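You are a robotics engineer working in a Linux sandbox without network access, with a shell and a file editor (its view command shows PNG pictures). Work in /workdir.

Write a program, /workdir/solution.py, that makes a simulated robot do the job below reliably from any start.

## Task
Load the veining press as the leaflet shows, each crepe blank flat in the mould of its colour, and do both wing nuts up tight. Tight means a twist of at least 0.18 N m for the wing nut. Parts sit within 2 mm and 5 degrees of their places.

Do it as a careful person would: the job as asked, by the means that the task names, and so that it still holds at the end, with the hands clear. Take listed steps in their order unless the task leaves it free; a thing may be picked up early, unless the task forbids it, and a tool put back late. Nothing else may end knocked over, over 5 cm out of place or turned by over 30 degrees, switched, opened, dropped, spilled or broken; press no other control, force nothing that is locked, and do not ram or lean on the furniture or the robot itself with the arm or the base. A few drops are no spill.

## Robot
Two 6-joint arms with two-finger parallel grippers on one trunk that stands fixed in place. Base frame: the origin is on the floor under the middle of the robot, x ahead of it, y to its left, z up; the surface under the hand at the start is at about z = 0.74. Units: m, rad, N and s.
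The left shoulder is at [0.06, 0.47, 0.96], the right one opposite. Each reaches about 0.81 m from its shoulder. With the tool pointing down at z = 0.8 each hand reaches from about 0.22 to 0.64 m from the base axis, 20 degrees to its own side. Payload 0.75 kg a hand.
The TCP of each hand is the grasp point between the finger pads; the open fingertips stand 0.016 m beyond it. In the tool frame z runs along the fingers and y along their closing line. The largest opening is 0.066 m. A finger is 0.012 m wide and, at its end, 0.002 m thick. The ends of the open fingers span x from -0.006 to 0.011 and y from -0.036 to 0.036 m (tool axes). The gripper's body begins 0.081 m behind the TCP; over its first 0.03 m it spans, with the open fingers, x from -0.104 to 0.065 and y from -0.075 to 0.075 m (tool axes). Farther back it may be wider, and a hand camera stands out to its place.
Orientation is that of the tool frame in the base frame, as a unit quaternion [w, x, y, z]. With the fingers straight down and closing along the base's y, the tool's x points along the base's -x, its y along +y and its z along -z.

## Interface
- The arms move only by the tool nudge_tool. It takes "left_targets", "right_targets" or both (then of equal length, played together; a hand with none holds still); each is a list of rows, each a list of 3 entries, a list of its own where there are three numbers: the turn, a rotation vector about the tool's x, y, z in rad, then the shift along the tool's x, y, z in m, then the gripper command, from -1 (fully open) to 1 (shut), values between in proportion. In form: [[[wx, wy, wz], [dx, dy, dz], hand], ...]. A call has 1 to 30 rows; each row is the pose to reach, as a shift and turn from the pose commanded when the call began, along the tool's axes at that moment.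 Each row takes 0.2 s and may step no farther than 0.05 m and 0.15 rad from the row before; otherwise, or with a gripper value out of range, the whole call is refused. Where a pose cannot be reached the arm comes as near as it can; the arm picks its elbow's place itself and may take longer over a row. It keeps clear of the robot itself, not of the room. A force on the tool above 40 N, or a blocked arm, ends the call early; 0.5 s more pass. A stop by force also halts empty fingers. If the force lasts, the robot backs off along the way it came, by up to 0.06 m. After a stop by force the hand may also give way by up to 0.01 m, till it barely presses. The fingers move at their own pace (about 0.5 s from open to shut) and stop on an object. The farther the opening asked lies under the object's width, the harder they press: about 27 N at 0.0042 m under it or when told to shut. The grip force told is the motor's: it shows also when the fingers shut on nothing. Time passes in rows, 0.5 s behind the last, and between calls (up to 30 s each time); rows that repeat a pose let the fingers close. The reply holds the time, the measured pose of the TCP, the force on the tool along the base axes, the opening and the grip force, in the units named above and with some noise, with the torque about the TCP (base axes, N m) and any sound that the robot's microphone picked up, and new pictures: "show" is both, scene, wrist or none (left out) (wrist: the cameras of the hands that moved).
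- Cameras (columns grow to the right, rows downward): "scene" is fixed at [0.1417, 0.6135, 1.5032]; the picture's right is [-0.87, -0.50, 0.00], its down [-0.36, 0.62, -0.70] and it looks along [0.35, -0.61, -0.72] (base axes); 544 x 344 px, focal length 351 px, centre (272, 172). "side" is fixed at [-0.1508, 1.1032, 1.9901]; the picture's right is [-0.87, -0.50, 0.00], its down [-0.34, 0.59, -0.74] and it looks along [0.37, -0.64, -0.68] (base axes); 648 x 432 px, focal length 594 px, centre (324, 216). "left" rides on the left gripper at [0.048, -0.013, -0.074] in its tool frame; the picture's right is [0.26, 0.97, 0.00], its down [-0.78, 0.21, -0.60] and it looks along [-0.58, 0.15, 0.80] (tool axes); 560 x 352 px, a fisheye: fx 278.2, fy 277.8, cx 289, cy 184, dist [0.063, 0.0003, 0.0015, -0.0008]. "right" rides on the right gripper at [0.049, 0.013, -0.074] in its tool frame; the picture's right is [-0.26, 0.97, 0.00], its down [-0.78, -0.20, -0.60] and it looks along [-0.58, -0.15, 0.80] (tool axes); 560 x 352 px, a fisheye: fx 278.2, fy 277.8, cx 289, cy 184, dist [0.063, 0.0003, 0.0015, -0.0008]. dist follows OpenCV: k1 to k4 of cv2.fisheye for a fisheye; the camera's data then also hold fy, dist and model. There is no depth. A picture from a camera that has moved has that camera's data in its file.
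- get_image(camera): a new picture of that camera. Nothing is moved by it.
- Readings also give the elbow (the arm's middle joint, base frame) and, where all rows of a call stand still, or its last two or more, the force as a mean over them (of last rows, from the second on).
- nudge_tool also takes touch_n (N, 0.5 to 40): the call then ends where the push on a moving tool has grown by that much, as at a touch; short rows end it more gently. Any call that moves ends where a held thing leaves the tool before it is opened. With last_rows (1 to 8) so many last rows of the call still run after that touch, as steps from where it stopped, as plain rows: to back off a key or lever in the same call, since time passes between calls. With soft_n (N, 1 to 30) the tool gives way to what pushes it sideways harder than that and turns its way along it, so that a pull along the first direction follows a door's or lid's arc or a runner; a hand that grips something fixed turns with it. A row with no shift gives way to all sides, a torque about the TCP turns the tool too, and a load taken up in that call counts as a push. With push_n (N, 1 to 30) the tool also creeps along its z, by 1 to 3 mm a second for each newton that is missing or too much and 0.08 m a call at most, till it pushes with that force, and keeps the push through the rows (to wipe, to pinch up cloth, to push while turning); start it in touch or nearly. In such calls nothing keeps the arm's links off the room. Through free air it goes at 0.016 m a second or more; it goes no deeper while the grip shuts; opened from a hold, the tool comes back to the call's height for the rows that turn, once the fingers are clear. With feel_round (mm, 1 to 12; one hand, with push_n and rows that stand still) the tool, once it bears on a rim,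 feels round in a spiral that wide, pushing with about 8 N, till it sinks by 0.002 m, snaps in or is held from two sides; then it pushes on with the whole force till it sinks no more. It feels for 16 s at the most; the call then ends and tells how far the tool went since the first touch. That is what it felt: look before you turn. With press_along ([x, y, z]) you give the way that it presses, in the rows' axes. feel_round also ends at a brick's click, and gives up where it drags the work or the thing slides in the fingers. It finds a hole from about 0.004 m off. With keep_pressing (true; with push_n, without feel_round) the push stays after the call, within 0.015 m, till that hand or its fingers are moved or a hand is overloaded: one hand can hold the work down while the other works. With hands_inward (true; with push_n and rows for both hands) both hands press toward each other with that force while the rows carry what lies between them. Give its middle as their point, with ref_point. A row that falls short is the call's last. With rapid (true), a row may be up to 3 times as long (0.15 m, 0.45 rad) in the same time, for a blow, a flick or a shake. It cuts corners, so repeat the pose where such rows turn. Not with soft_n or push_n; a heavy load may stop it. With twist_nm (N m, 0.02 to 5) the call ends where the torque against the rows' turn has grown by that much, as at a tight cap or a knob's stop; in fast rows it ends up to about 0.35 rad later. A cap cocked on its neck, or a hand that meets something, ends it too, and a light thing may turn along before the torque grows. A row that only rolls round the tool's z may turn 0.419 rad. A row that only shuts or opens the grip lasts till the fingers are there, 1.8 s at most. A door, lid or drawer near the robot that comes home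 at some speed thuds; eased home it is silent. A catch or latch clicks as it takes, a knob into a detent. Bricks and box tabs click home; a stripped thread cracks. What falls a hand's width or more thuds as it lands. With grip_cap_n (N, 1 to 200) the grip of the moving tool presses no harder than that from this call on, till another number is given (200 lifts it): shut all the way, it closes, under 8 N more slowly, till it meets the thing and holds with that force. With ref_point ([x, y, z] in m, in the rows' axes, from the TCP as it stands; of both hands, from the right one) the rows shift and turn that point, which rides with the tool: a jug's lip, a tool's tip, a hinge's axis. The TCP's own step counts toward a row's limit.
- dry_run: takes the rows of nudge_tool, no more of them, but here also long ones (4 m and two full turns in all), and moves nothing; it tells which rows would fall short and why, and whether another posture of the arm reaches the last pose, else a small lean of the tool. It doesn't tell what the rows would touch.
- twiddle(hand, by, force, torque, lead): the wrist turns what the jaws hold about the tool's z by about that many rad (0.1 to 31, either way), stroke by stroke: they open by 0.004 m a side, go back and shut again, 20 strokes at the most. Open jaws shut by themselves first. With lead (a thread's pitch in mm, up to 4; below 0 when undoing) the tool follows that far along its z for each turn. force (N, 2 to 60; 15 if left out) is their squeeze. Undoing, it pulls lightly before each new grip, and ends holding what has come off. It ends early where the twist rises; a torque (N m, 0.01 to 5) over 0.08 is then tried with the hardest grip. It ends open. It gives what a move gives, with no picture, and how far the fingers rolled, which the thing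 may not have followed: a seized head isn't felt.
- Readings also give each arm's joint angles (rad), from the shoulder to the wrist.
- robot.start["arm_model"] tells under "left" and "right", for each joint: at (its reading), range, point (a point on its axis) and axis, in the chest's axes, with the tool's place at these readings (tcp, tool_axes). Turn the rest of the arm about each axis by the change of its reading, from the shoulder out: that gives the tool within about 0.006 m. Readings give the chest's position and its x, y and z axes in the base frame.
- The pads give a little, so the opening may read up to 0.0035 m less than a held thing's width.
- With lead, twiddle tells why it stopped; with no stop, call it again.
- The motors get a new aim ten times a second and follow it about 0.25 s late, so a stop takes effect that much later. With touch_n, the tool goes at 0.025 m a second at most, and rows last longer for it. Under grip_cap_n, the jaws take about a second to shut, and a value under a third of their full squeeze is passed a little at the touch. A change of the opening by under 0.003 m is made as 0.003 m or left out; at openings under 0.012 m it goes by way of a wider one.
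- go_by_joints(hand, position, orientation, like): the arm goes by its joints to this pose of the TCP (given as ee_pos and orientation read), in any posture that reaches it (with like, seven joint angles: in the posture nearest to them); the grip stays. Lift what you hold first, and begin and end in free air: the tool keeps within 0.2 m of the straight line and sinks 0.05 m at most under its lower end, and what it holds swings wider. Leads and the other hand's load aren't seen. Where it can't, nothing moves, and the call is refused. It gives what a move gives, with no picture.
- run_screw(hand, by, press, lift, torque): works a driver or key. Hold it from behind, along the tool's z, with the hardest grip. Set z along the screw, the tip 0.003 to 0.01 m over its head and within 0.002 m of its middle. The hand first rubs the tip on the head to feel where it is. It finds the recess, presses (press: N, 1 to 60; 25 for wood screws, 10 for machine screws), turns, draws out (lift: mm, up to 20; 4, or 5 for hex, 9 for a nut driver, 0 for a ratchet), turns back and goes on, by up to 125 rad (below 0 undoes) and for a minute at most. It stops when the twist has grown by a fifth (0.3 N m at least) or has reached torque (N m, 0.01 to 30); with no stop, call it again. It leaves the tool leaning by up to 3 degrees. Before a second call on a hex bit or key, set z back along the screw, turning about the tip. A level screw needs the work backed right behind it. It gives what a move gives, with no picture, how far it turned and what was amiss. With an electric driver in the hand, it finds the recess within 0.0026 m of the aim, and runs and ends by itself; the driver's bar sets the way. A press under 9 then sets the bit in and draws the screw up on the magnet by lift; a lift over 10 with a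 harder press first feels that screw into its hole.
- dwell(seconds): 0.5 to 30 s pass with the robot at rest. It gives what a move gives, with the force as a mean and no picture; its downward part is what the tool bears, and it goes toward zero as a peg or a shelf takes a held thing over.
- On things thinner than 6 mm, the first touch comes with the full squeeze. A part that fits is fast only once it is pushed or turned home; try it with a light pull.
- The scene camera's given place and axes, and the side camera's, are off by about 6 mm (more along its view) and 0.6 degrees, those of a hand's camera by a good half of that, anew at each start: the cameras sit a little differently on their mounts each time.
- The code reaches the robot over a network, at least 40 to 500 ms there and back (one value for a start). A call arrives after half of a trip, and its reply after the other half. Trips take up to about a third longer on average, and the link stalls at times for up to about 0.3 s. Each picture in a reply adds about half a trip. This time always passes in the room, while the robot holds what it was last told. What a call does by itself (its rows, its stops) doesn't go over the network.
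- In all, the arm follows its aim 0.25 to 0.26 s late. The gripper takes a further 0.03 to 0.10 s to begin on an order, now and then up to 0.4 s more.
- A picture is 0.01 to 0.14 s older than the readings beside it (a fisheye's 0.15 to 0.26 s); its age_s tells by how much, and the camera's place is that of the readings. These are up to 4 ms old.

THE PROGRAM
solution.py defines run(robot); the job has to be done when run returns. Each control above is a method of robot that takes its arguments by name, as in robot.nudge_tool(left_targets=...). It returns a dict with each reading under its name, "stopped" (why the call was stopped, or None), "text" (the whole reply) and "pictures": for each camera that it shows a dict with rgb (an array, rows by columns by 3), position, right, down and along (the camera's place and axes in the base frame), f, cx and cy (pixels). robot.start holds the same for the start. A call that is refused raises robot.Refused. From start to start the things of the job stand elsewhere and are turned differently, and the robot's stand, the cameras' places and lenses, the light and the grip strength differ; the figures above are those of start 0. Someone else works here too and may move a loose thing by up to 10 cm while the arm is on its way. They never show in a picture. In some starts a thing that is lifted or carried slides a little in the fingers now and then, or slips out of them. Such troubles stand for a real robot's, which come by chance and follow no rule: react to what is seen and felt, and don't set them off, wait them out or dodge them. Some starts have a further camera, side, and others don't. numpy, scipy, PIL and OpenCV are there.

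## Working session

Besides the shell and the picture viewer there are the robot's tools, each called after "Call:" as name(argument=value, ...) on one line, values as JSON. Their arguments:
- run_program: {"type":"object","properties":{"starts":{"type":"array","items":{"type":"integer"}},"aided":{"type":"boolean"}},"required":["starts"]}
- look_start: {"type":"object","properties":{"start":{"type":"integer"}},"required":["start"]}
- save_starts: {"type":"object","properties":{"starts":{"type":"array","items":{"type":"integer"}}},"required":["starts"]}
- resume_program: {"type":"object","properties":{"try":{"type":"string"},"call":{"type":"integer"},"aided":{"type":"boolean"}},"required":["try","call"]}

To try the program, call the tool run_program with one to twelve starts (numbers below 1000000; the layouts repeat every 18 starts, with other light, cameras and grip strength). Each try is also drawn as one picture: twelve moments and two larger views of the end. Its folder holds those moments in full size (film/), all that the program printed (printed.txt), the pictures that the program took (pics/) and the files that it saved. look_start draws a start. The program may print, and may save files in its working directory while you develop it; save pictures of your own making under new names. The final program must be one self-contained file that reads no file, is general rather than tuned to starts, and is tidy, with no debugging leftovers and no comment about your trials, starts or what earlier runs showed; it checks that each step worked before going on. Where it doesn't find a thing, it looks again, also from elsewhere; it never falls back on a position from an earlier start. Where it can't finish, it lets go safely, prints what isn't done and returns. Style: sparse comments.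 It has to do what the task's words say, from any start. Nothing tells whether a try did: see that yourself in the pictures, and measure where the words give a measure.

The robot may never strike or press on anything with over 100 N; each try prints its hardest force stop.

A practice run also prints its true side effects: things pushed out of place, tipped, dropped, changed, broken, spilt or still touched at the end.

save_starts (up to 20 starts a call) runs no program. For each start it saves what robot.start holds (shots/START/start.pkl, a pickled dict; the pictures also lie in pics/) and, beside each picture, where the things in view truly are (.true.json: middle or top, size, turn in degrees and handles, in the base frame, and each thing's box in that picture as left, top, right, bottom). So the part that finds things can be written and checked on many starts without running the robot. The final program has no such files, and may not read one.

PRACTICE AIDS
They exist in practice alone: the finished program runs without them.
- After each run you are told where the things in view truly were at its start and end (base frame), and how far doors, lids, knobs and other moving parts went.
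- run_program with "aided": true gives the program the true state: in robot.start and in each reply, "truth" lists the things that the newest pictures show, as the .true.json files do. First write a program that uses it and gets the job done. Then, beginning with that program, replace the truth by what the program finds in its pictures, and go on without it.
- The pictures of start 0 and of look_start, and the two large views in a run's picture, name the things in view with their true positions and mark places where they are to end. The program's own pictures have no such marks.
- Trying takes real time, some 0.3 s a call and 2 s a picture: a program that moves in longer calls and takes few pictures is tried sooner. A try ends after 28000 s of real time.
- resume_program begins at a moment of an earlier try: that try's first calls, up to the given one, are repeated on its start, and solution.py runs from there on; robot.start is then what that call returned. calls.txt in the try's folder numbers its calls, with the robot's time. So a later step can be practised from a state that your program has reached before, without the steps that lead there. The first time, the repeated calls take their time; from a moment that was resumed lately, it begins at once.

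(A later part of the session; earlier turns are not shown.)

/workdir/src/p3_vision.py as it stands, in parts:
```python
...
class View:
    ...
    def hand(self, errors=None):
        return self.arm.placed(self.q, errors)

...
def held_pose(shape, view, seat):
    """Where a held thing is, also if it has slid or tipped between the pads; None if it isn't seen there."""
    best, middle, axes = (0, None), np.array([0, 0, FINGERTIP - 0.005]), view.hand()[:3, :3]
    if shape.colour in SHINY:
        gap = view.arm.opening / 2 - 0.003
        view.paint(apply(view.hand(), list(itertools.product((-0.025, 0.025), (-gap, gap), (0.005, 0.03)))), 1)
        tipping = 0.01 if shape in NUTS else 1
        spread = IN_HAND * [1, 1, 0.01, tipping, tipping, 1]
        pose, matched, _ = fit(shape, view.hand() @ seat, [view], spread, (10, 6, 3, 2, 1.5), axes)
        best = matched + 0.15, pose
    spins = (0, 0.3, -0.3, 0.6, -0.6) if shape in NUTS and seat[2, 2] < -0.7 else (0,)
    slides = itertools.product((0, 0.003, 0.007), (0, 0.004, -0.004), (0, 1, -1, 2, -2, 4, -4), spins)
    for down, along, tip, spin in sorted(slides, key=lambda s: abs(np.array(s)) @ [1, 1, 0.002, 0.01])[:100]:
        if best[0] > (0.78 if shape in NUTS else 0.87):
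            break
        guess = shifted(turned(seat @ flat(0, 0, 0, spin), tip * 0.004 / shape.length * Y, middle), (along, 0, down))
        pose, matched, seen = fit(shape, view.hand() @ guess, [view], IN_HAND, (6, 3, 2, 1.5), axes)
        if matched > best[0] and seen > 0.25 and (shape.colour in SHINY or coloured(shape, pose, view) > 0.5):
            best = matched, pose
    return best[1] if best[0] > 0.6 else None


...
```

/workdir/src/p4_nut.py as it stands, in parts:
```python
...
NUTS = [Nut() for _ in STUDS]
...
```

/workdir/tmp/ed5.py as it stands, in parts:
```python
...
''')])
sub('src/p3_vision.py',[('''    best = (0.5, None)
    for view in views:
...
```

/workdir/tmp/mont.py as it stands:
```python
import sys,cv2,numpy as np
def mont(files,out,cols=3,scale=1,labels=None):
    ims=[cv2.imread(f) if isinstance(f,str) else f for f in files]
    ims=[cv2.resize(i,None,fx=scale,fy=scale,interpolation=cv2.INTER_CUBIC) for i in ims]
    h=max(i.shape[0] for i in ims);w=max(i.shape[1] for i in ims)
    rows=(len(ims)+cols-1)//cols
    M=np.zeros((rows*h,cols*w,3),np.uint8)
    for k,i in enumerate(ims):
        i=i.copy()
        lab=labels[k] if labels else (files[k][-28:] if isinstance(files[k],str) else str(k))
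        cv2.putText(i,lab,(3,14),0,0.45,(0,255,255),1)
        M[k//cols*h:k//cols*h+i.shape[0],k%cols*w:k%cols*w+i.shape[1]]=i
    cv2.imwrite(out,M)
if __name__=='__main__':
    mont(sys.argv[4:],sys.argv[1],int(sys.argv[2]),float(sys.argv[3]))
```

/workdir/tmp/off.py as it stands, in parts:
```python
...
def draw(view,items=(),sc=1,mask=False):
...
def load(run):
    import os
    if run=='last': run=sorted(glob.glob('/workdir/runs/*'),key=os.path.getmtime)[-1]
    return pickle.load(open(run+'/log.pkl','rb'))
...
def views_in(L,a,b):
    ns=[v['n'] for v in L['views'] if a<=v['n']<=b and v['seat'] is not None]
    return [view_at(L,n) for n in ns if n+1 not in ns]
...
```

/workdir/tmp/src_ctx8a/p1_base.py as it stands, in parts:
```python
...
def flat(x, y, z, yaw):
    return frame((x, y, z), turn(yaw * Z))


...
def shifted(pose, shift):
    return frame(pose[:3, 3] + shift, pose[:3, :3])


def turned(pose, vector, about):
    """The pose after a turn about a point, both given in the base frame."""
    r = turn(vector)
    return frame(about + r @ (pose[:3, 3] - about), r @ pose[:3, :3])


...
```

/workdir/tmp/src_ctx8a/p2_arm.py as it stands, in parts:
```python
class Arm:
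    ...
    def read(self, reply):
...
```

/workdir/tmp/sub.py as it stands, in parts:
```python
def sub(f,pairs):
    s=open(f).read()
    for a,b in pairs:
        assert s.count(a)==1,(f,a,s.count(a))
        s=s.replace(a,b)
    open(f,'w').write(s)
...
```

View /workdir/tmp/a1.png

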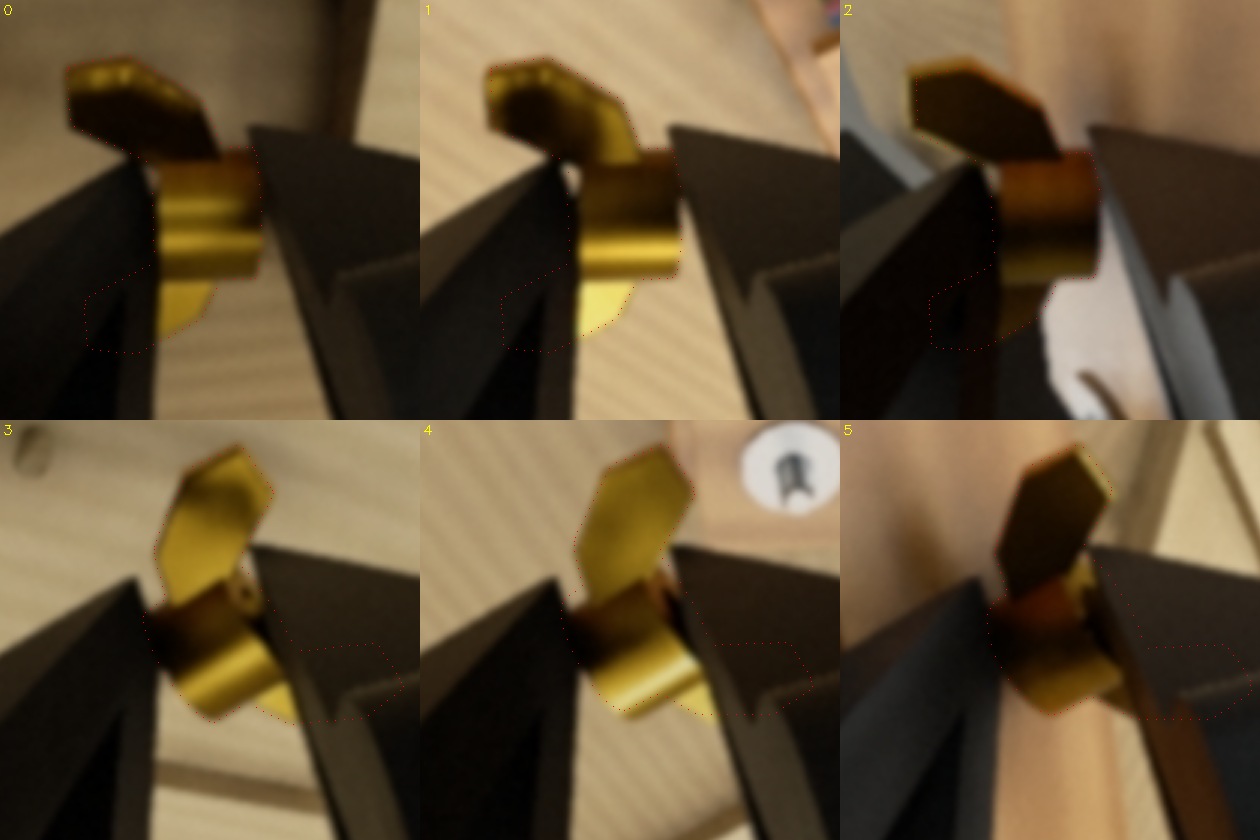

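```bash
cd /workdir; cat > tmp/ed.py <<'E'
import sys;sys.path.insert(0,'/workdir/tmp')
from sub import *
sub('src/p3_vision.py',[
("if shape in NUTS and seat[2, 2] < -0.7 else (0,)","if shape in NUTS else (0,)"),
("shifted(turned(seat @ flat(0, 0, 0, spin), tip * 0.004 / shape.length * Y, middle), (along, 0, down))","shifted(turned(seat, np.array([0, tip * 0.004 / shape.length, spin]), middle), (along, 0, down))"),
])
E
python3 tmp/ed.py; ./build.sh dev/dbg.py dev/setup.py dev/full.py; cat dev/full.py
```

```text
run=guarded(run)
```

Call:
run_program(starts=[4,5,9,10,14,15], aided=true)

```text
start 4: the program ran to its end; ended at 2033 s after 1121 calls; force stops 0; side effects: none; picture: runs/058_start4/film.png
truly, at the start (base frame, m): veining press base middle [0.576, -0.041, 0.788], turned 43.0 degrees; leaf mould middle [0.609, 0.249, 0.773], turned -92.0 degrees; wired leaf blank middle [0.68, -0.314, 0.767], turned -85.0 degrees; petal mould middle [0.457, 0.254, 0.773], turned -92.0 degrees; wired petal blank middle [0.615, -0.319, 0.767], turned -85.0 degrees; cover mould middle [0.685, 0.247, 0.773], turned -92.0 degrees; pressure plate middle [0.533, 0.252, 0.773], turned -92.0 degrees; thick washer middle [0.475, -0.27, 0.767], turned -85.0 degrees; thick washer middle [0.485, -0.389, 0.767], turned -85.0 degrees; wing nut middle [0.602, -0.202, 0.753], turned -124.0 degrees; wing nut middle [0.531, -0.348, 0.766], turned 43.0 degrees; yellow t-shirt middle [0.568, 0.568, 0.775], its own corners (two of the hem, then the upper outer ends) [[0.628, 0.593, 0.741], [0.578, 0.546, 0.741], [0.464, 0.58, 0.742], [0.544, 0.608, 0.741]], the middle of its top edge [0.553, 0.589, 0.817], 17% lying open; blank board middle [0.58, -0.322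, 0.755], turned -85.0 degrees; blue linen napkin middle [0.527, -0.61, 0.76], its own corners [[0.514, -0.612, 0.741], [0.455, -0.666, 0.741], [0.544, -0.642, 0.787], [0.643, -0.587, 0.741]], 16% lying open
truly, at the end (base frame, m): veining press base middle [0.314, -0.04, 0.788], turned -8.0 degrees; leaf mould middle [0.313, -0.04, 0.769], turned 172.0 degrees; wired leaf blank middle [0.314, -0.04, 0.773], turned -9.0 degrees; petal mould middle [0.313, -0.041, 0.783], turned 172.0 degrees; wired petal blank middle [0.314, -0.041, 0.787], turned -8.0 degrees; cover mould middle [0.313, -0.039, 0.797], turned 172.0 degrees; pressure plate middle [0.313, -0.039, 0.811], turned 172.0 degrees; thick washer middle [0.248, -0.03, 0.819], turned 67.0 degrees; thick washer middle [0.379, -0.049, 0.819], turned 54.0 degrees; wing nut middle [0.248, -0.03, 0.831], turned -178.0 degrees; wing nut middle [0.379, -0.05, 0.831], turned -13.0 degrees; blank board middle [0.573, -0.322, 0.755], turned -87.0 degrees; yellow t-shirt middle [0.568, 0.568, 0.775], its own corners (two of the hem, then the upper outer ends) [[0.628, 0.593, 0.741], [0.578, 0.546, 0.741], [0.464, 0.58, 0.742], [0.544, 0.608, 0.741]], the middle of its top edge [0.553, 0.589, 0.817], 17% lying open; blue linen napkin middle [0.527, -0.61, 0.76], its own corners [[0.514, -0.612, 0.741], [0.455, -0.666, 0.741], [0.544, -0.642, 0.787], [0.643, -0.587, 0.741]], 16% lying open; mould board middle [0.571, 0.251, 0.753], turned -92.0 degrees
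Done.

start 5: the program ran to its end; ended at 2394 s after 1249 calls; force stops 0; side effects: none; picture: runs/058_start5/film.png
truly, at the start (base frame, m): veining press base middle [0.492, -0.022, 0.788], turned -95.0 degrees; leaf mould middle [0.554, 0.249, 0.773], turned -87.0 degrees; wired leaf blank middle [0.681, -0.3, 0.767], turned -93.0 degrees; petal mould middle [0.402, 0.241, 0.773], turned -87.0 degrees; wired petal blank middle [0.616, -0.297, 0.767], turned -93.0 degrees; cover mould middle [0.63, 0.253, 0.773], turned -87.0 degrees; pressure plate middle [0.478, 0.245, 0.773], turned -87.0 degrees; thick washer middle [0.483, -0.231, 0.767], turned -93.0 degrees; thick washer middle [0.478, -0.351, 0.767], turned -93.0 degrees; wing nut middle [0.598, -0.45, 0.748], turned -142.0 degrees; wing nut middle [0.526, -0.377, 0.766], turned -41.0 degrees; blank board middle [0.581, -0.296, 0.755], turned -93.0 degrees; mould board middle [0.516, 0.247, 0.753], turned -87.0 degrees; blue linen napkin middle [0.527, -0.61, 0.76], its own corners [[0.514, -0.612, 0.741], [0.455, -0.666, 0.741], [0.544, -0.642, 0.787], [0.643, -0.587, 0.741]], 16% lying open
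truly, at the end (base frame, m): veining press base middle [0.327, -0.022, 0.788], turned -36.0 degrees; leaf mould middle [0.326, -0.02, 0.769], turned 144.0 degrees; wired leaf blank middle [0.327, -0.02, 0.773], turned 143.0 degrees; petal mould middle [0.326, -0.021, 0.783], turned 144.0 degrees; wired petal blank middle [0.327, -0.021, 0.787], turned 144.0 degrees; cover mould middle [0.326, -0.021, 0.797], turned 144.0 degrees; pressure plate middle [0.326, -0.022, 0.811], turned 144.0 degrees; thick washer middle [0.273, 0.017, 0.819], turned 78.0 degrees; thick washer middle [0.38, -0.061, 0.819], turned 60.0 degrees; wing nut middle [0.38, -0.061, 0.831], turned -28.0 degrees; wing nut middle [0.273, 0.018, 0.831], turned 2.0 degrees; mould board middle [0.516, 0.247, 0.753], turned -87.0 degrees; yellow t-shirt middle [0.568, 0.568, 0.775], its own corners (two of the hem, then the upper outer ends) [[0.628, 0.593, 0.741], [0.578, 0.546, 0.741], [0.464, 0.58, 0.742], [0.544, 0.608, 0.741]], the middle of its top edge [0.553, 0.589, 0.817], 17% lying open; blue linen napkin middle [0.527, -0.61, 0.76], its own corners [[0.514, -0.612, 0.741], [0.455, -0.666, 0.741], [0.544, -0.642, 0.787], [0.643, -0.587, 0.741]], 16% lying open; blank board middle [0.578, -0.295, 0.755], turned -97.0 degrees
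Trouble: the left arm was stopped on its way
Done.

start 9: the program ran to its end; ended at 2194 s after 1174 calls; force stops 0; side effects: none; picture: runs/058_start9/film.png
truly, at the start (base frame, m): veining press base middle [0.526, 0.013, 0.788], turned -151.0 degrees; leaf mould middle [0.56, 0.256, 0.773], turned -96.0 degrees; wired leaf blank middle [0.678, -0.264, 0.767], turned -92.0 degrees; petal mould middle [0.409, 0.273, 0.773], turned -96.0 degrees; wired petal blank middle [0.613, -0.262, 0.767], turned -92.0 degrees; cover mould middle [0.636, 0.248, 0.773], turned -96.0 degrees; pressure plate middle [0.485, 0.264, 0.773], turned -96.0 degrees; thick washer middle [0.48, -0.198, 0.767], turned -92.0 degrees; thick washer middle [0.476, -0.318, 0.767], turned -92.0 degrees; wing nut middle [0.679, -0.136, 0.747], turned -23.0 degrees; wing nut middle [0.556, -0.337, 0.766], turned -55.0 degrees; blank board middle [0.578, -0.261, 0.755], turned -92.0 degrees; mould board middle [0.523, 0.26, 0.753], turned -96.0 degrees; blue linen napkin middle [0.527, -0.56, 0.76], its own corners [[0.514, -0.562, 0.741], [0.455, -0.616, 0.741], [0.544, -0.592, 0.787], [0.643, -0.537, 0.741]], 16% lying open
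truly, at the end (base frame, m): veining press base middle [0.318, -0.013, 0.788], turned 166.0 degrees; leaf mould middle [0.318, -0.013, 0.769], turned 166.0 degrees; wired leaf blank middle [0.318, -0.012, 0.773], turned -14.0 degrees; petal mould middle [0.318, -0.013, 0.783], turned 166.0 degrees; wired petal blank middle [0.317, -0.012, 0.787], turned -14.0 degrees; cover mould middle [0.318, -0.013, 0.797], turned 166.0 degrees; pressure plate middle [0.318, -0.013, 0.811], turned 166.0 degrees; thick washer middle [0.254, 0.003, 0.819], turned 63.0 degrees; thick washer middle [0.382, -0.03, 0.819], turned 62.0 degrees; wing nut middle [0.382, -0.029, 0.831], turned 169.0 degrees; wing nut middle [0.254, 0.003, 0.831], turned 1.0 degrees; blue linen napkin middle [0.527, -0.56, 0.76], its own corners [[0.514, -0.562, 0.741], [0.455, -0.616, 0.741], [0.544, -0.592, 0.787], [0.643, -0.537, 0.741]], 16% lying open; mould board middle [0.523, 0.26, 0.753], turned -96.0 degrees; blank board middle [0.569, -0.263, 0.755], turned -93.0 degrees; yellow t-shirt middle [0.568, 0.618, 0.775], its own corners (two of the hem, then the upper outer ends) [[0.628, 0.643, 0.741], [0.578, 0.596, 0.741], [0.464, 0.63, 0.742], [0.544, 0.658, 0.741]], the middle of its top edge [0.553, 0.639, 0.817], 17% lying open
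Done.

start 10: the program ran to its end; ended at 2392 s after 1149 calls; force stops 0; side effects: none; picture: runs/058_start10/film.png
truly, at the start (base frame, m): veining press base middle [0.612, 0.074, 0.788], turned 66.0 degrees; leaf mould middle [0.555, 0.358, 0.773], turned -109.0 degrees; wired leaf blank middle [0.685, -0.205, 0.767], turned -90.0 degrees; petal mould middle [0.412, 0.408, 0.773], turned -109.0 degrees; wired petal blank middle [0.62, -0.205, 0.767], turned -90.0 degrees; cover mould middle [0.627, 0.333, 0.773], turned -109.0 degrees; pressure plate middle [0.484, 0.383, 0.773], turned -109.0 degrees; thick washer middle [0.485, -0.145, 0.767], turned -90.0 degrees; thick washer middle [0.485, -0.265, 0.767], turned -90.0 degrees; wing nut middle [0.593, -0.347, 0.748], turned -122.0 degrees; wing nut middle [0.55, -0.265, 0.768], turned -90.0 degrees; mould board middle [0.52, 0.371, 0.753], turned -109.0 degrees
truly, at the end (base frame, m): veining press base middle [0.308, -0.026, 0.788], turned 149.0 degrees; leaf mould middle [0.308, -0.027, 0.769], turned 149.0 degrees; wired leaf blank middle [0.308, -0.028, 0.773], turned -31.0 degrees; petal mould middle [0.307, -0.026, 0.783], turned 149.0 degrees; wired petal blank middle [0.308, -0.025, 0.787], turned 149.0 degrees; cover mould middle [0.307, -0.025, 0.797], turned 149.0 degrees; pressure plate middle [0.309, -0.027, 0.811], turned 149.0 degrees; thick washer middle [0.252, 0.008, 0.819], turned 64.0 degrees; thick washer middle [0.364, -0.06, 0.819], turned 44.0 degrees; wing nut middle [0.365, -0.06, 0.831], turned -9.0 degrees; wing nut middle [0.252, 0.008, 0.831], turned 4.0 degrees; mould board middle [0.52, 0.371, 0.753], turned -109.0 degrees; blue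 linen napkin middle [0.527, -0.51, 0.76], its own corners [[0.514, -0.512, 0.741], [0.455, -0.566, 0.741], [0.544, -0.542, 0.787], [0.643, -0.487, 0.741]], 16% lying open; yellow t-shirt middle [0.568, 0.668, 0.775], its own corners (two of the hem, then the upper outer ends) [[0.628, 0.693, 0.741], [0.578, 0.646, 0.741], [0.464, 0.68, 0.742], [0.544, 0.708, 0.741]], the middle of its top edge [0.553, 0.689, 0.817], 17% lying open; blank board middle [0.584, -0.208, 0.755], turned -88.0 degrees
Trouble: operands could not be broadcast together with shapes (0,) (6,) 
Done.

start 14: the program ran to its end; ended at 2380 s after 1140 calls; force stops 0; side effects: none; picture: runs/058_start14/film.png
truly, at the start (base frame, m): veining press base middle [0.562, -0.062, 0.788], turned 88.0 degrees; leaf mould middle [0.565, 0.248, 0.773], turned -101.0 degrees; wired leaf blank middle [0.685, -0.305, 0.767], turned -90.0 degrees; petal mould middle [0.416, 0.276, 0.773], turned -101.0 degrees; wired petal blank middle [0.62, -0.305, 0.767], turned -90.0 degrees; cover mould middle [0.64, 0.234, 0.773], turned -101.0 degrees; pressure plate middle [0.491, 0.262, 0.773], turned -101.0 degrees; thick washer middle [0.485, -0.245, 0.767], turned -90.0 degrees; thick washer middle [0.485, -0.365, 0.767], turned -90.0 degrees; wing nut middle [0.521, -0.435, 0.748], turned -18.0 degrees; wing nut middle [0.55, -0.365, 0.768], turned -90.0 degrees; mould board middle [0.528, 0.255, 0.753], turned -101.0 degrees; blank board middle [0.585, -0.305, 0.755], turned -90.0 degrees
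truly, at the end (base frame, m): veining press base middle [0.306, -0.004, 0.788], turned -20.0 degrees; leaf mould middle [0.306, -0.004, 0.769], turned 160.0 degrees; wired leaf blank middle [0.306, -0.003, 0.773], turned -21.0 degrees; petal mould middle [0.306, -0.003, 0.783], turned 160.0 degrees; wired petal blank middle [0.307, -0.003, 0.787], turned -20.0 degrees; cover mould middle [0.306, -0.005, 0.797], turned 160.0 degrees; pressure plate middle [0.306, -0.005, 0.811], turned 160.0 degrees; thick washer middle [0.368, -0.027, 0.819], turned 55.0 degrees; wing nut middle [0.369, -0.026, 0.831], turned -86.0 degrees; mould board middle [0.528, 0.255, 0.753], turned -101.0 degrees; yellow t-shirt middle [0.568, 0.568, 0.775], its own corners (two of the hem, then the upper outer ends) [[0.628, 0.593, 0.741], [0.578, 0.546, 0.741], [0.464, 0.58, 0.742], [0.544, 0.608, 0.741]], the middle of its top edge [0.553, 0.589, 0.817], 17% lying open; blank board middle [0.577, -0.298, 0.755], turned -86.0 degrees; blue linen napkin middle [0.527, -0.61, 0.76], its own corners [[0.514, -0.612, 0.741], [0.455, -0.666, 0.741], [0.544, -0.642, 0.787], [0.643, -0.587, 0.741]], 16% lying open
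Trouble: the fingers missed the leaf blank
Done.

start 15: the program ran to its end; ended at 1621 s after 540 calls; force stops 0; side effects: none; picture: runs/058_start15/film.png
truly, at the start (base frame, m): veining press base middle [0.572, 0.102, 0.788], turned 16.0 degrees; leaf mould middle [0.56, 0.353, 0.773], turned -71.0 degrees; wired leaf blank middle [0.685, -0.195, 0.767], turned -87.0 degrees; petal mould middle [0.417, 0.302, 0.773], turned -71.0 degrees; wired petal blank middle [0.62, -0.198, 0.767], turned -87.0 degrees; cover mould middle [0.632, 0.378, 0.773], turned -71.0 degrees; pressure plate middle [0.489, 0.328, 0.773], turned -71.0 degrees; thick washer middle [0.483, -0.145, 0.767], turned -87.0 degrees; thick washer middle [0.488, -0.265, 0.767], turned -87.0 degrees; wing nut middle [0.538, -0.315, 0.752], turned -166.0 degrees; wing nut middle [0.539, -0.238, 0.766], turned -163.0 degrees; blank board middle [0.585, -0.2, 0.755], turned -87.0 degrees; mould board middle [0.525, 0.34, 0.753], turned -71.0 degrees; blue linen napkin middle [0.527, -0.51, 0.76], its own corners [[0.514, -0.512, 0.741], [0.455, -0.566, 0.741], [0.544, -0.542, 0.787], [0.643, -0.487, 0.741]], 16% lying open
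truly, at the end (base frame, m): veining press base middle [0.301, -0.01, 0.788], turned -19.0 degrees; leaf mould middle [0.301, -0.01, 0.769], turned 161.0 degrees; wired leaf blank middle [0.166, -0.035, 0.741], turned 90.0 degrees; petal mould middle [0.417, 0.302, 0.773], turned -71.0 degrees; wired petal blank middle [0.541, -0.248, 0.767], turned -97.0 degrees; cover mould middle [0.632, 0.378, 0.773], turned -71.0 degrees; pressure plate middle [0.489, 0.328, 0.773], turned -71.0 degrees; thick washer middle [0.415, -0.173, 0.767], turned -97.0 degrees; thick washer middle [0.4, -0.292, 0.767], turned -97.0 degrees; wing nut middle [0.538, -0.362, 0.75], turned 173.0 degrees; wing nut middle [0.457, -0.274, 0.766], turned -173.0 degrees; blue linen napkin middle [0.527, -0.51, 0.76], its own corners [[0.514, -0.512, 0.741], [0.455, -0.566, 0.741], [0.544, -0.542, 0.787], [0.643, -0.487, 0.741]], 16% lying open; mould board middle [0.525, 0.34, 0.753], turned -71.0 degrees; blank board middle [0.506, -0.244, 0.755], turned -97.0 degrees; yellow t-shirt middle [0.568, 0.668, 0.775], its own corners (two of the hem, then the upper outer ends) [[0.628, 0.693, 0.741], [0.578, 0.646, 0.741], [0.464, 0.68, 0.742], [0.544, 0.708, 0.741]], the middle of its top edge [0.553, 0.689, 0.817], 17% lying open
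Trouble: the right arm was stopped on its way
Trouble: the leaf blank can't be reached as it lies
Trouble: the leaf blank was not found
Trouble: the leaf blank was not found
Trouble: the leaf blank was not found
Trouble: the leaf blank was not found
Trouble: the leaf blank was not found
Trouble: the leaf blank was not found
Trouble: the leaf blank was not found
Trouble: the leaf blank was not found
Trouble: the leaf blank was not found
Trouble: the leaf blank was not found
Not done: leaf blank, petal mould, petal blank, cover mould, pressure plate, first washer, second washer, first wing nut, second wing nut, check of the first wing nut, blank board back in its place
```

```bash
cd /workdir; grep -v "can't get a view" runs/058_start15/dbg.txt | sed -n '/bring_board/,$p' | head -40 | cut -c1-170; for s in 4 5 9 10 14; do echo "--- $s"; grep -E "!!|STOP|in_mould|TRUTH \[\('(vein|leaf|wired|petal)|tighten|shove|drag" runs/058_start$s/dbg.txt | cut -c1-230; done; grep -A22 "ERROR" runs/058_start10/dbg.txt | grep -v '^ *\^' | tail -16
```

```text
 584 #252 == bring_board OK
 597 #258 measure left leaf mould -> (570.4 347.9 765.9 yaw 108.8 tilt 0.2 roll -0)
 597 #258 pick leaf mould at (570.4 347.9 765.9 yaw 108.8 tilt 0.2 roll -0) toolz [ 0.03 -0.1  -0.99] tooly [-0.95 -0.32  0.  ] seat [ 0.3   0.   13.01]
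 612 #268    held leaf mould m 0.91 moved [ 1.57 -1.21 -1.05  0.77 -0.12  0.32]
 612 #268    picked open 49.2 vs plan [ 1.52  0.02 -1.57  0.24  0.16  0.39]
 621 #272 locate_press left (307.5 -12.6 740.0 yaw 160.9 tilt 0.0 roll 0) moved [-0.24  0.23 -0.05] strain -0.015
 639 #287    at [-0.12  0.03  0.47 -0.12 -0.06  0.47] open 49.2
 641 #289    at [-0.84  0.45 -8.82 -0.84  1.01 -8.16] open 49.2
 663 #301 measure left leaf mould -> (306.5 -13.0 762.1 yaw -19.2 tilt 0.6 roll 0)
 663 #301 == stack_plate_leaf_mould OK
 680 #306 measure right leaf blank -> (609.9 -262.7 766.7 yaw -97.4 tilt 1.3 roll -1)
 680 #306 pick leaf blank at (609.9 -262.7 766.7 yaw -97.4 tilt 1.3 roll -1) toolz [-0.01  0.02 -1.  ] tooly [ 0.99 -0.13 -0.01] seat [ 0.  0. 14.]
 702 #319    held leaf blank m 0.82 moved [ 0.72 -0.37 -1.06  0.25 -1.03 -0.3 ]
 702 #319    picked open 29.8 vs plan [ 1.35 -0.06 -1.86  0.21 -1.07 -0.28]
 709 #321    held leaf blank m 0.84 moved [-0.08 -0.02  2.51 -0.21  0.21  0.1 ]
 714 #323 measure right leaf mould -> (307.0 -13.5 762.0 yaw 161.0 tilt 0.0 roll 0)
 714 #323 locate_top right (307.0 -13.5 740.0 yaw 161.0 tilt 0.0 roll 0) moved [-0.47 -0.83  0.05] strain -0.016
 717 #324   STOP right stopped in row 7 (right hand): the held thing left the tool; the commanded pose is now the measured one
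 718 #325 !! TROUBLE the right arm was stopped on its way
 722 #329 recover right -> None
 735 #335 measure right leaf blank -> None
 797 #360 find right leaf blank TROUBLE the leaf blank was not found
 813 #366 measure left leaf blank -> None
 851 #383 measure left leaf blank -> (172.8 -33.2 742.0 yaw 91.3 tilt 8.7 roll -0)
 851 #383 find left leaf blank -> (172.8 -33.2 742.0 yaw 91.3 tilt 8.7 roll -0)
 851 #383 !! TROUBLE the leaf blank can't be reached as it lies
 865 #386 recover left -> None
 886 #391 measure right leaf blank -> None
 948 #420 find right leaf blank TROUBLE the leaf blank was not found
 971 #427 measure left leaf blank -> None
 975 #429 find left leaf blank TROUBLE the leaf blank was not found
 975 #429 !! TROUBLE the leaf blank was not found
1001 #432 recover left -> None
1019 #437 measure right leaf blank -> None
1023 #439 find right leaf blank TROUBLE the leaf blank was not found
1068 #447 measure left leaf blank -> None
1133 #472 find left leaf blank TROUBLE the leaf blank was not found
1133 #472 !! TROUBLE the leaf blank was not found
1137 #475 recover left -> None
1137 #475 measure right leaf blank -> None
--- 4
 351 #154 drag right -> (-89.1 301.0 -2.5 yaw -34.3 tilt 0.4 roll 0)
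 485 #213 drag right -> (-38.7 -8.8 -5.4 yaw -0.1 tilt 0.7 roll 1)
 673 #318 in_mould (315.3 -35.0 772.3 yaw -7.5 tilt 0.0 roll 0) [-0.03 -0.03  0.64 -0.96  0.25 -0.23]
 673 #319 TRUTH [('veining pres', [318.0, -37.0, 788.0], -8.0, 0), ('leaf mould', [317.0, -36.0, 769.0], 172.0, 0), ('wired leaf b', [317.0, -36.0, 773.0], -8.0, 0)]
 833 #410 in_mould (314.5 -35.4 786.5 yaw -7.4 tilt 0.0 roll 0) [-0.45  1.12  0.19 -1.49 -0.42 -0.34]
 875 #433 in_mould (314.6 -35.4 786.7 yaw -7.4 tilt 0.0 roll 0) [ 0.02  0.07  0.36  0.3  -0.11  0.08]
 875 #434 TRUTH [('veining pres', [317.0, -36.0, 788.0], -8.0, 0), ('petal mould', [316.0, -37.0, 783.0], 172.0, 0), ('wired petal ', [316.0, -37.0, 787.0], -8.0, 0)]
 894 #440 shove cover mould left toolz [ 0.34 -0.19 -0.92] by [-61.63  35.72   0.  ]
1539 #819   STOP right stopped in row 10 (right hand): the torque grew by the amount asked; the commanded pose is now the measured one
1591 #856 tighten True [0.13, 0.06, -0.05, 0.03, 0.1, 0.14, 0.27, 0.34, 0.36, 0.41] idle 0.04
1891 #1031   STOP right stopped in row 10 (right hand): the torque grew by the amount asked; the commanded pose is now the measured one
1941 #1066 tighten True [0.06, 0.06, 0.06, -0.06, 0.04, 0.12, 0.24, 0.33, 0.39, 0.38, 0.41] idle 0.05
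1986 #1095 tighten True [0.12, 0.09, 0.05, 0.02, -0.03, 0.17, 0.27, 0.37, 0.45] idle 0.05
2012 #1108 drag right -> (38.5 12.0 2.1 yaw -0.2 tilt 0.4 roll -0)
2033 #1121 TRUTH [('veining pres', [314.0, -40.0, 788.0], -8.0, 0), ('leaf mould', [313.0, -40.0, 769.0], 172.0, 0), ('wired leaf b', [314.0, -40.0, 773.0], -9.0, 0), ('petal mould', [313.0, -41.0, 783.0], 172.0, 0), ('wired petal
--- 5
 334 #131 drag left -> (-59.5 -340.3 3.1 yaw 43.6 tilt 0.5 roll -0)
 474 #187 drag right -> (-48.9 -16.6 -0.6 yaw -0.2 tilt 0.4 roll -0)
 679 #289 in_mould (319.0 -7.5 772.4 yaw 146.9 tilt 0.0 roll 0) [ 0.07 -0.31  0.43 -0.29  0.16 -0.1 ]
 679 #290 TRUTH [('veining pres', [333.0, -13.0, 788.0], -34.0, 0), ('leaf mould', [333.0, -12.0, 769.0], 146.0, 0), ('wired leaf b', [333.0, -11.0, 773.0], 146.0, 0)]
 866 #390 in_mould (318.0 -6.6 786.6 yaw 146.9 tilt 0.0 roll 0) [ 0.42  0.05  0.51  0.77  0.84 -0.13]
 866 #391 TRUTH [('veining pres', [332.0, -12.0, 788.0], -34.0, 0), ('petal mould', [332.0, -11.0, 783.0], 146.0, 0), ('wired petal ', [332.0, -11.0, 787.0], 146.0, 0)]
 907 #412   STOP left stopped in row 8 (left hand): the held thing left the tool; the commanded pose is now the measured one
 908 #413 !! TROUBLE the left arm was stopped on its way
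1799 #918   STOP right stopped in row 10 (right hand): the torque grew by the amount asked; the commanded pose is now the measured one
1857 #958 tighten True [0.15, 0.14, 0.07, 0.04, 0.05, 0.22, 0.33, 0.36, 0.35, 0.35, 0.38, 0.41] idle 0.05
2240 #1157   STOP right stopped in row 12 (right hand): the torque grew by the amount asked; the commanded pose is now the measured one
2295 #1192 tighten True [0.17, 0.12, 0.06, 0.06, 0.05, 0.18, 0.29, 0.39, 0.4, 0.46] idle 0.06
2346 #1224 tighten True [0.17, 0.11, 0.05, 0.06, 0.07, 0.25, 0.31, 0.28, 0.48] idle 0.06
2373 #1238 drag right -> (43.4 21.8 0.7 yaw -0.4 tilt 0.1 roll -0)
2394 #1249 TRUTH [('veining pres', [327.0, -22.0, 788.0], -36.0, 0), ('leaf mould', [326.0, -20.0, 769.0], 144.0, 0), ('wired leaf b', [327.0, -20.0, 773.0], 143.0, 0), ('petal mould', [326.0, -21.0, 783.0], 144.0, 0), ('wired pet
--- 9
 393 #173 drag left -> (-59.2 351.2 -0.0 yaw -44.6 tilt 0.4 roll 0)
 514 #227 drag right -> (-44.4 -12.2 -3.7 yaw -0.5 tilt 0.5 roll 0)
 725 #341 in_mould (314.6 -10.6 771.6 yaw -12.8 tilt 0.0 roll 0) [ 0.33  0.52  0.23 -1.78  0.2  -0.07]
 725 #342 TRUTH [('veining pres', [318.0, -7.0, 788.0], 168.0, 0), ('leaf mould', [318.0, -7.0, 769.0], 168.0, 0), ('wired leaf b', [319.0, -7.0, 773.0], -12.0, 0)]
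 901 #444 in_mould (314.2 -10.2 786.0 yaw -12.9 tilt 0.0 roll 0) [-0.6   0.28  0.    0.67  0.1  -0.25]
 901 #445 TRUTH [('veining pres', [318.0, -7.0, 788.0], 168.0, 0), ('petal mould', [318.0, -7.0, 783.0], 168.0, 0), ('wired petal ', [317.0, -6.0, 787.0], -12.0, 0)]
1505 #774   STOP right stopped in row 9 (right hand): the torque grew by the amount asked; the commanded pose is now the measured one
1552 #810 tighten True [0.12, 0.08, -0.02, 0.02, 0.12, 0.13, 0.2, 0.28, 0.34, 0.37, 0.39, 0.46] idle 0.06
1592 #830 drag right -> (-12.9 3.1 -4.0 yaw -0.3 tilt 0.6 roll 1)
1619 #843 shove wing nut right toolz [ 0.4   0.47 -0.79] by [-59.09  11.9    0.  ]
1683 #872 shove wing nut right toolz [ 0.55  0.1  -0.83] by [-32.7   16.47   0.  ]
2052 #1082   STOP right stopped in row 10 (right hand): the torque grew by the amount asked; the commanded pose is now the measured one
2102 #1117 tighten True [0.1, 0.12, 0.03, 0.0, 0.02, 0.16, 0.25, 0.32, 0.29, 0.34, 0.44] idle 0.05
2150 #1148 tighten True [0.1, -0.02, 0.03, 0.07, 0.12, 0.21, 0.36, 0.45] idle 0.05
2176 #1162 drag right -> (62.2 16.8 -0.9 yaw -0.2 tilt 0.1 roll 0)
2194 #1174 TRUTH [('veining pres', [318.0, -13.0, 788.0], 166.0, 0), ('leaf mould', [318.0, -13.0, 769.0], 166.0, 0), ('wired leaf b', [318.0, -12.0, 773.0], -14.0, 0), ('petal mould', [318.0, -13.0, 783.0], 166.0, 0), ('wired pet
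--- 10
  80 #35 !! ERROR Traceback (most recent call last):
 432 #171 drag left -> (-234.2 219.6 1.1 yaw -33.0 tilt 0.3 roll -0)
 520 #199 drag right -> (-26.1 -208.5 -4.0 yaw 39.2 tilt 0.6 roll 1)
 670 #253 drag right -> (-76.3 -41.1 -2.4 yaw 0.2 tilt 0.7 roll 0)
 883 #357 in_mould (306.5 -10.1 772.1 yaw -30.4 tilt 0.0 roll 0) [-0.88 -0.73  0.71 -0.03 -0.15 -0.13]
 924 #377 in_mould (306.4 -10.1 772.0 yaw -30.4 tilt 0.0 roll 0) [-0.42 -0.94  0.57 -0.42 -0.63  0.  ]
 924 #378 TRUTH [('veining pres', [318.0, -15.0, 788.0], 149.0, 0), ('leaf mould', [318.0, -15.0, 769.0], 149.0, 0), ('wired leaf b', [318.0, -16.0, 773.0], -31.0, 0)]
1096 #456 in_mould (305.6 -8.8 786.1 yaw 149.4 tilt 0.0 roll 0) [-0.48 -0.7   0.72 -0.45 -0.98  0.22]
1096 #457 TRUTH [('veining pres', [318.0, -15.0, 788.0], 149.0, 0), ('petal mould', [317.0, -14.0, 783.0], 149.0, 0), ('wired petal ', [318.0, -13.0, 787.0], 149.0, 0)]
1760 #807   STOP right stopped in row 10 (right hand): the torque grew by the amount asked; the commanded pose is now the measured one
1821 #847 tighten True [0.08, 0.08, 0.04, 0.0, 0.02, 0.15, 0.27, 0.29, 0.24, 0.34, 0.38, 0.41, 0.53] idle 0.06
2224 #1052   STOP right stopped in row 10 (right hand): the torque grew by the amount asked; the commanded pose is now the measured one
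2284 #1090 tighten True [0.08, 0.06, 0.0, -0.01, 0.03, 0.17, 0.27, 0.34, 0.35, 0.44] idle 0.04
2340 #1122 tighten True [0.12, 0.09, 0.03, -0.12, 0.07, 0.2, 0.28, 0.45] idle 0.04
2372 #1138 drag right -> (70.7 64.2 -2.5 yaw -0.4 tilt 0.2 roll 0)
2391 #1149 TRUTH [('veining pres', [308.0, -26.0, 788.0], 149.0, 0), ('leaf mould', [308.0, -27.0, 769.0], 149.0, 0), ('wired leaf b', [308.0, -28.0, 773.0], -31.0, 0), ('petal mould', [307.0, -26.0, 783.0], 149.0, 0), ('wired pet
--- 14
 362 #143 drag right -> (-176.2 -359.4 12.7 yaw 42.6 tilt 1.2 roll -1)
 448 #171 drag left -> (57.8 296.2 3.1 yaw -44.6 tilt 0.7 roll -0)
 529 #198 drag left -> (115.6 250.2 1.5 yaw -44.4 tilt 0.3 roll -0)
 674 #254 drag right -> (-52.9 -1.1 2.6 yaw -0.3 tilt 0.9 roll 0)
 832 #330 !! TROUBLE the fingers missed the leaf blank
 917 #373 in_mould (309.7 0.7 772.0 yaw -20.1 tilt 0.0 roll 0) [-0.41 -0.2   0.43 -0.41  0.24 -0.32]
 917 #374 TRUTH [('veining pres', [309.0, 1.0, 788.0], -20.0, 0), ('leaf mould', [309.0, 2.0, 769.0], 160.0, 0), ('wired leaf b', [309.0, 2.0, 773.0], -20.0, 0)]
1113 #476 in_mould (309.4 1.3 786.3 yaw -20.1 tilt 0.0 roll 0) [-0.13 -0.03  0.65  0.05 -0.68 -0.14]
1113 #477 TRUTH [('veining pres', [309.0, 2.0, 788.0], -20.0, 0), ('petal mould', [309.0, 3.0, 783.0], 160.0, 0), ('wired petal ', [309.0, 2.0, 787.0], -20.0, 0)]
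1502 #673 drag right -> (1.0 18.7 -1.7 yaw -0.5 tilt 0.4 roll 0)
1876 #859   STOP right stopped in row 7 (right hand): the torque grew by the amount asked; the commanded pose is now the measured one
1944 #901 tighten True [0.11, 0.12, 0.05, -0.11, 0.08, 0.19, 0.19, 0.27, 0.28, 0.29, 0.35, 0.36, 0.4] idle 0.04
2226 #1049   STOP right stopped in row 16 (right hand): the torque grew by the amount asked; the commanded pose is now the measured one
2281 #1085 tighten True [0.14, 0.14, -0.07, -0.02, 0.11, 0.22, 0.28, 0.33, 0.34, 0.44] idle 0.05
2330 #1114 tighten True [0.17, 0.13, 0.14, 0.06, 0.1, 0.22, 0.29, 0.41] idle 0.05
2361 #1129 drag right -> (37.2 -3.2 4.5 yaw 0.7 tilt 0.5 roll -0)
2380 #1140 TRUTH [('veining pres', [306.0, -4.0, 788.0], -20.0, 0), ('leaf mould', [306.0, -4.0, 769.0], 160.0, 0), ('wired leaf b', [306.0, -3.0, 773.0], -21.0, 0), ('petal mould', [306.0, -3.0, 783.0], 160.0, 0), ('wired petal '
  File "solution.py", line 2081, in _c
    r=_cal(self,arm,*a);D('calibrate',arm.side,[P6(p) for p in r],'typ %.2f'%arm.typical,arm.errors[:6]*1e3,arm.errors[17:20]*1e3);return r
  File "solution.py", line 1243, in calibrate
    joints = np.array([arm.joints(pose) for pose in options]) * [1, 1, 1, 1, 1, 0.5]
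             ~~~~~~~~~~~~~~~~~~~~~~~~~~~~~~~~~~~~~~~~~~~~~~~~~^~~~~~~~~~~~~~~~~~~~~~
ValueError: operands could not be broadcast together with shapes (0,) (6,) 

  85 #38 recover right -> None
 154 #68 calibrate right ['(576.2 -196.3 740.0 yaw 90.7 tilt 0.0 roll 0)'] typ 0.99 [ 0.01  5.77 -1.44 44.05 26.04  8.49] [ 1.11  2.29 -3.77]
 201 #86 calibrate right ['(599.0 82.9 740.0 yaw 66.9 tilt 0.0 roll 0)'] typ 0.75 [ 0.02  6.43 -1.52 43.98 26.01  8.02] [ 1.    2.33 -4.61]
 201 #86 == survey_right OK
 224 #94 measure right wing nut -> (541.5 -257.0 758.2 yaw -89.0 tilt 0.0 roll 0)
 224 #94 find right wing nut -> (541.5 -257.0 758.2 yaw -89.0 tilt 0.0 roll 0)
 250 #104 measure right wing nut -> (594.8 -344.2 747.9 yaw -121.7 tilt 89.6 roll -1)
 250 #104 find right wing nut -> (594.8 -344.2 747.9 yaw -121.7 tilt 89.6 roll -1)
 250 #104 == note_nuts OK
```

```bash
cd /workdir; cat > tmp/a1.py <<'E'
exec(open('tmp/off.py').read())
L=load('runs/058_start15')
vs=views_in(L,319,323)+views_in(L,379,383)
for v in vs: print(v.n,v.hand()[:3,3]*1e3,v.hand()[:3,2])
mont([draw(v) for v in vs[-6:]],'tmp/a1.png',2)
E
python3 tmp/a1.py; ls runs/058_start15/film
```

```text
319 [ 609.95 -263.11  808.35] [-0.01  0.02 -1.  ]
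321 [246.16  90.42 871.29] [-0.09  0.09 -0.99]
323 [181.09 -45.65 907.02] [-0.06 -0.07 -1.  ]
379 [342.79  90.3  986.09] [ 0.11 -0.07 -0.99]
381 [227.71  11.28 845.99] [-0.07 -0.04 -1.  ]
383 [221.81 -40.07 865.57] [-0.13  0.18 -0.97]
00_0s.png
01_39s.png
02_96s.png
03_149s.png
04_252s.png
05_371s.png
06_605s.png
07_835s.png
08_1056s.png
09_1242s.png
10_1547s.png
11_1621s.png
```

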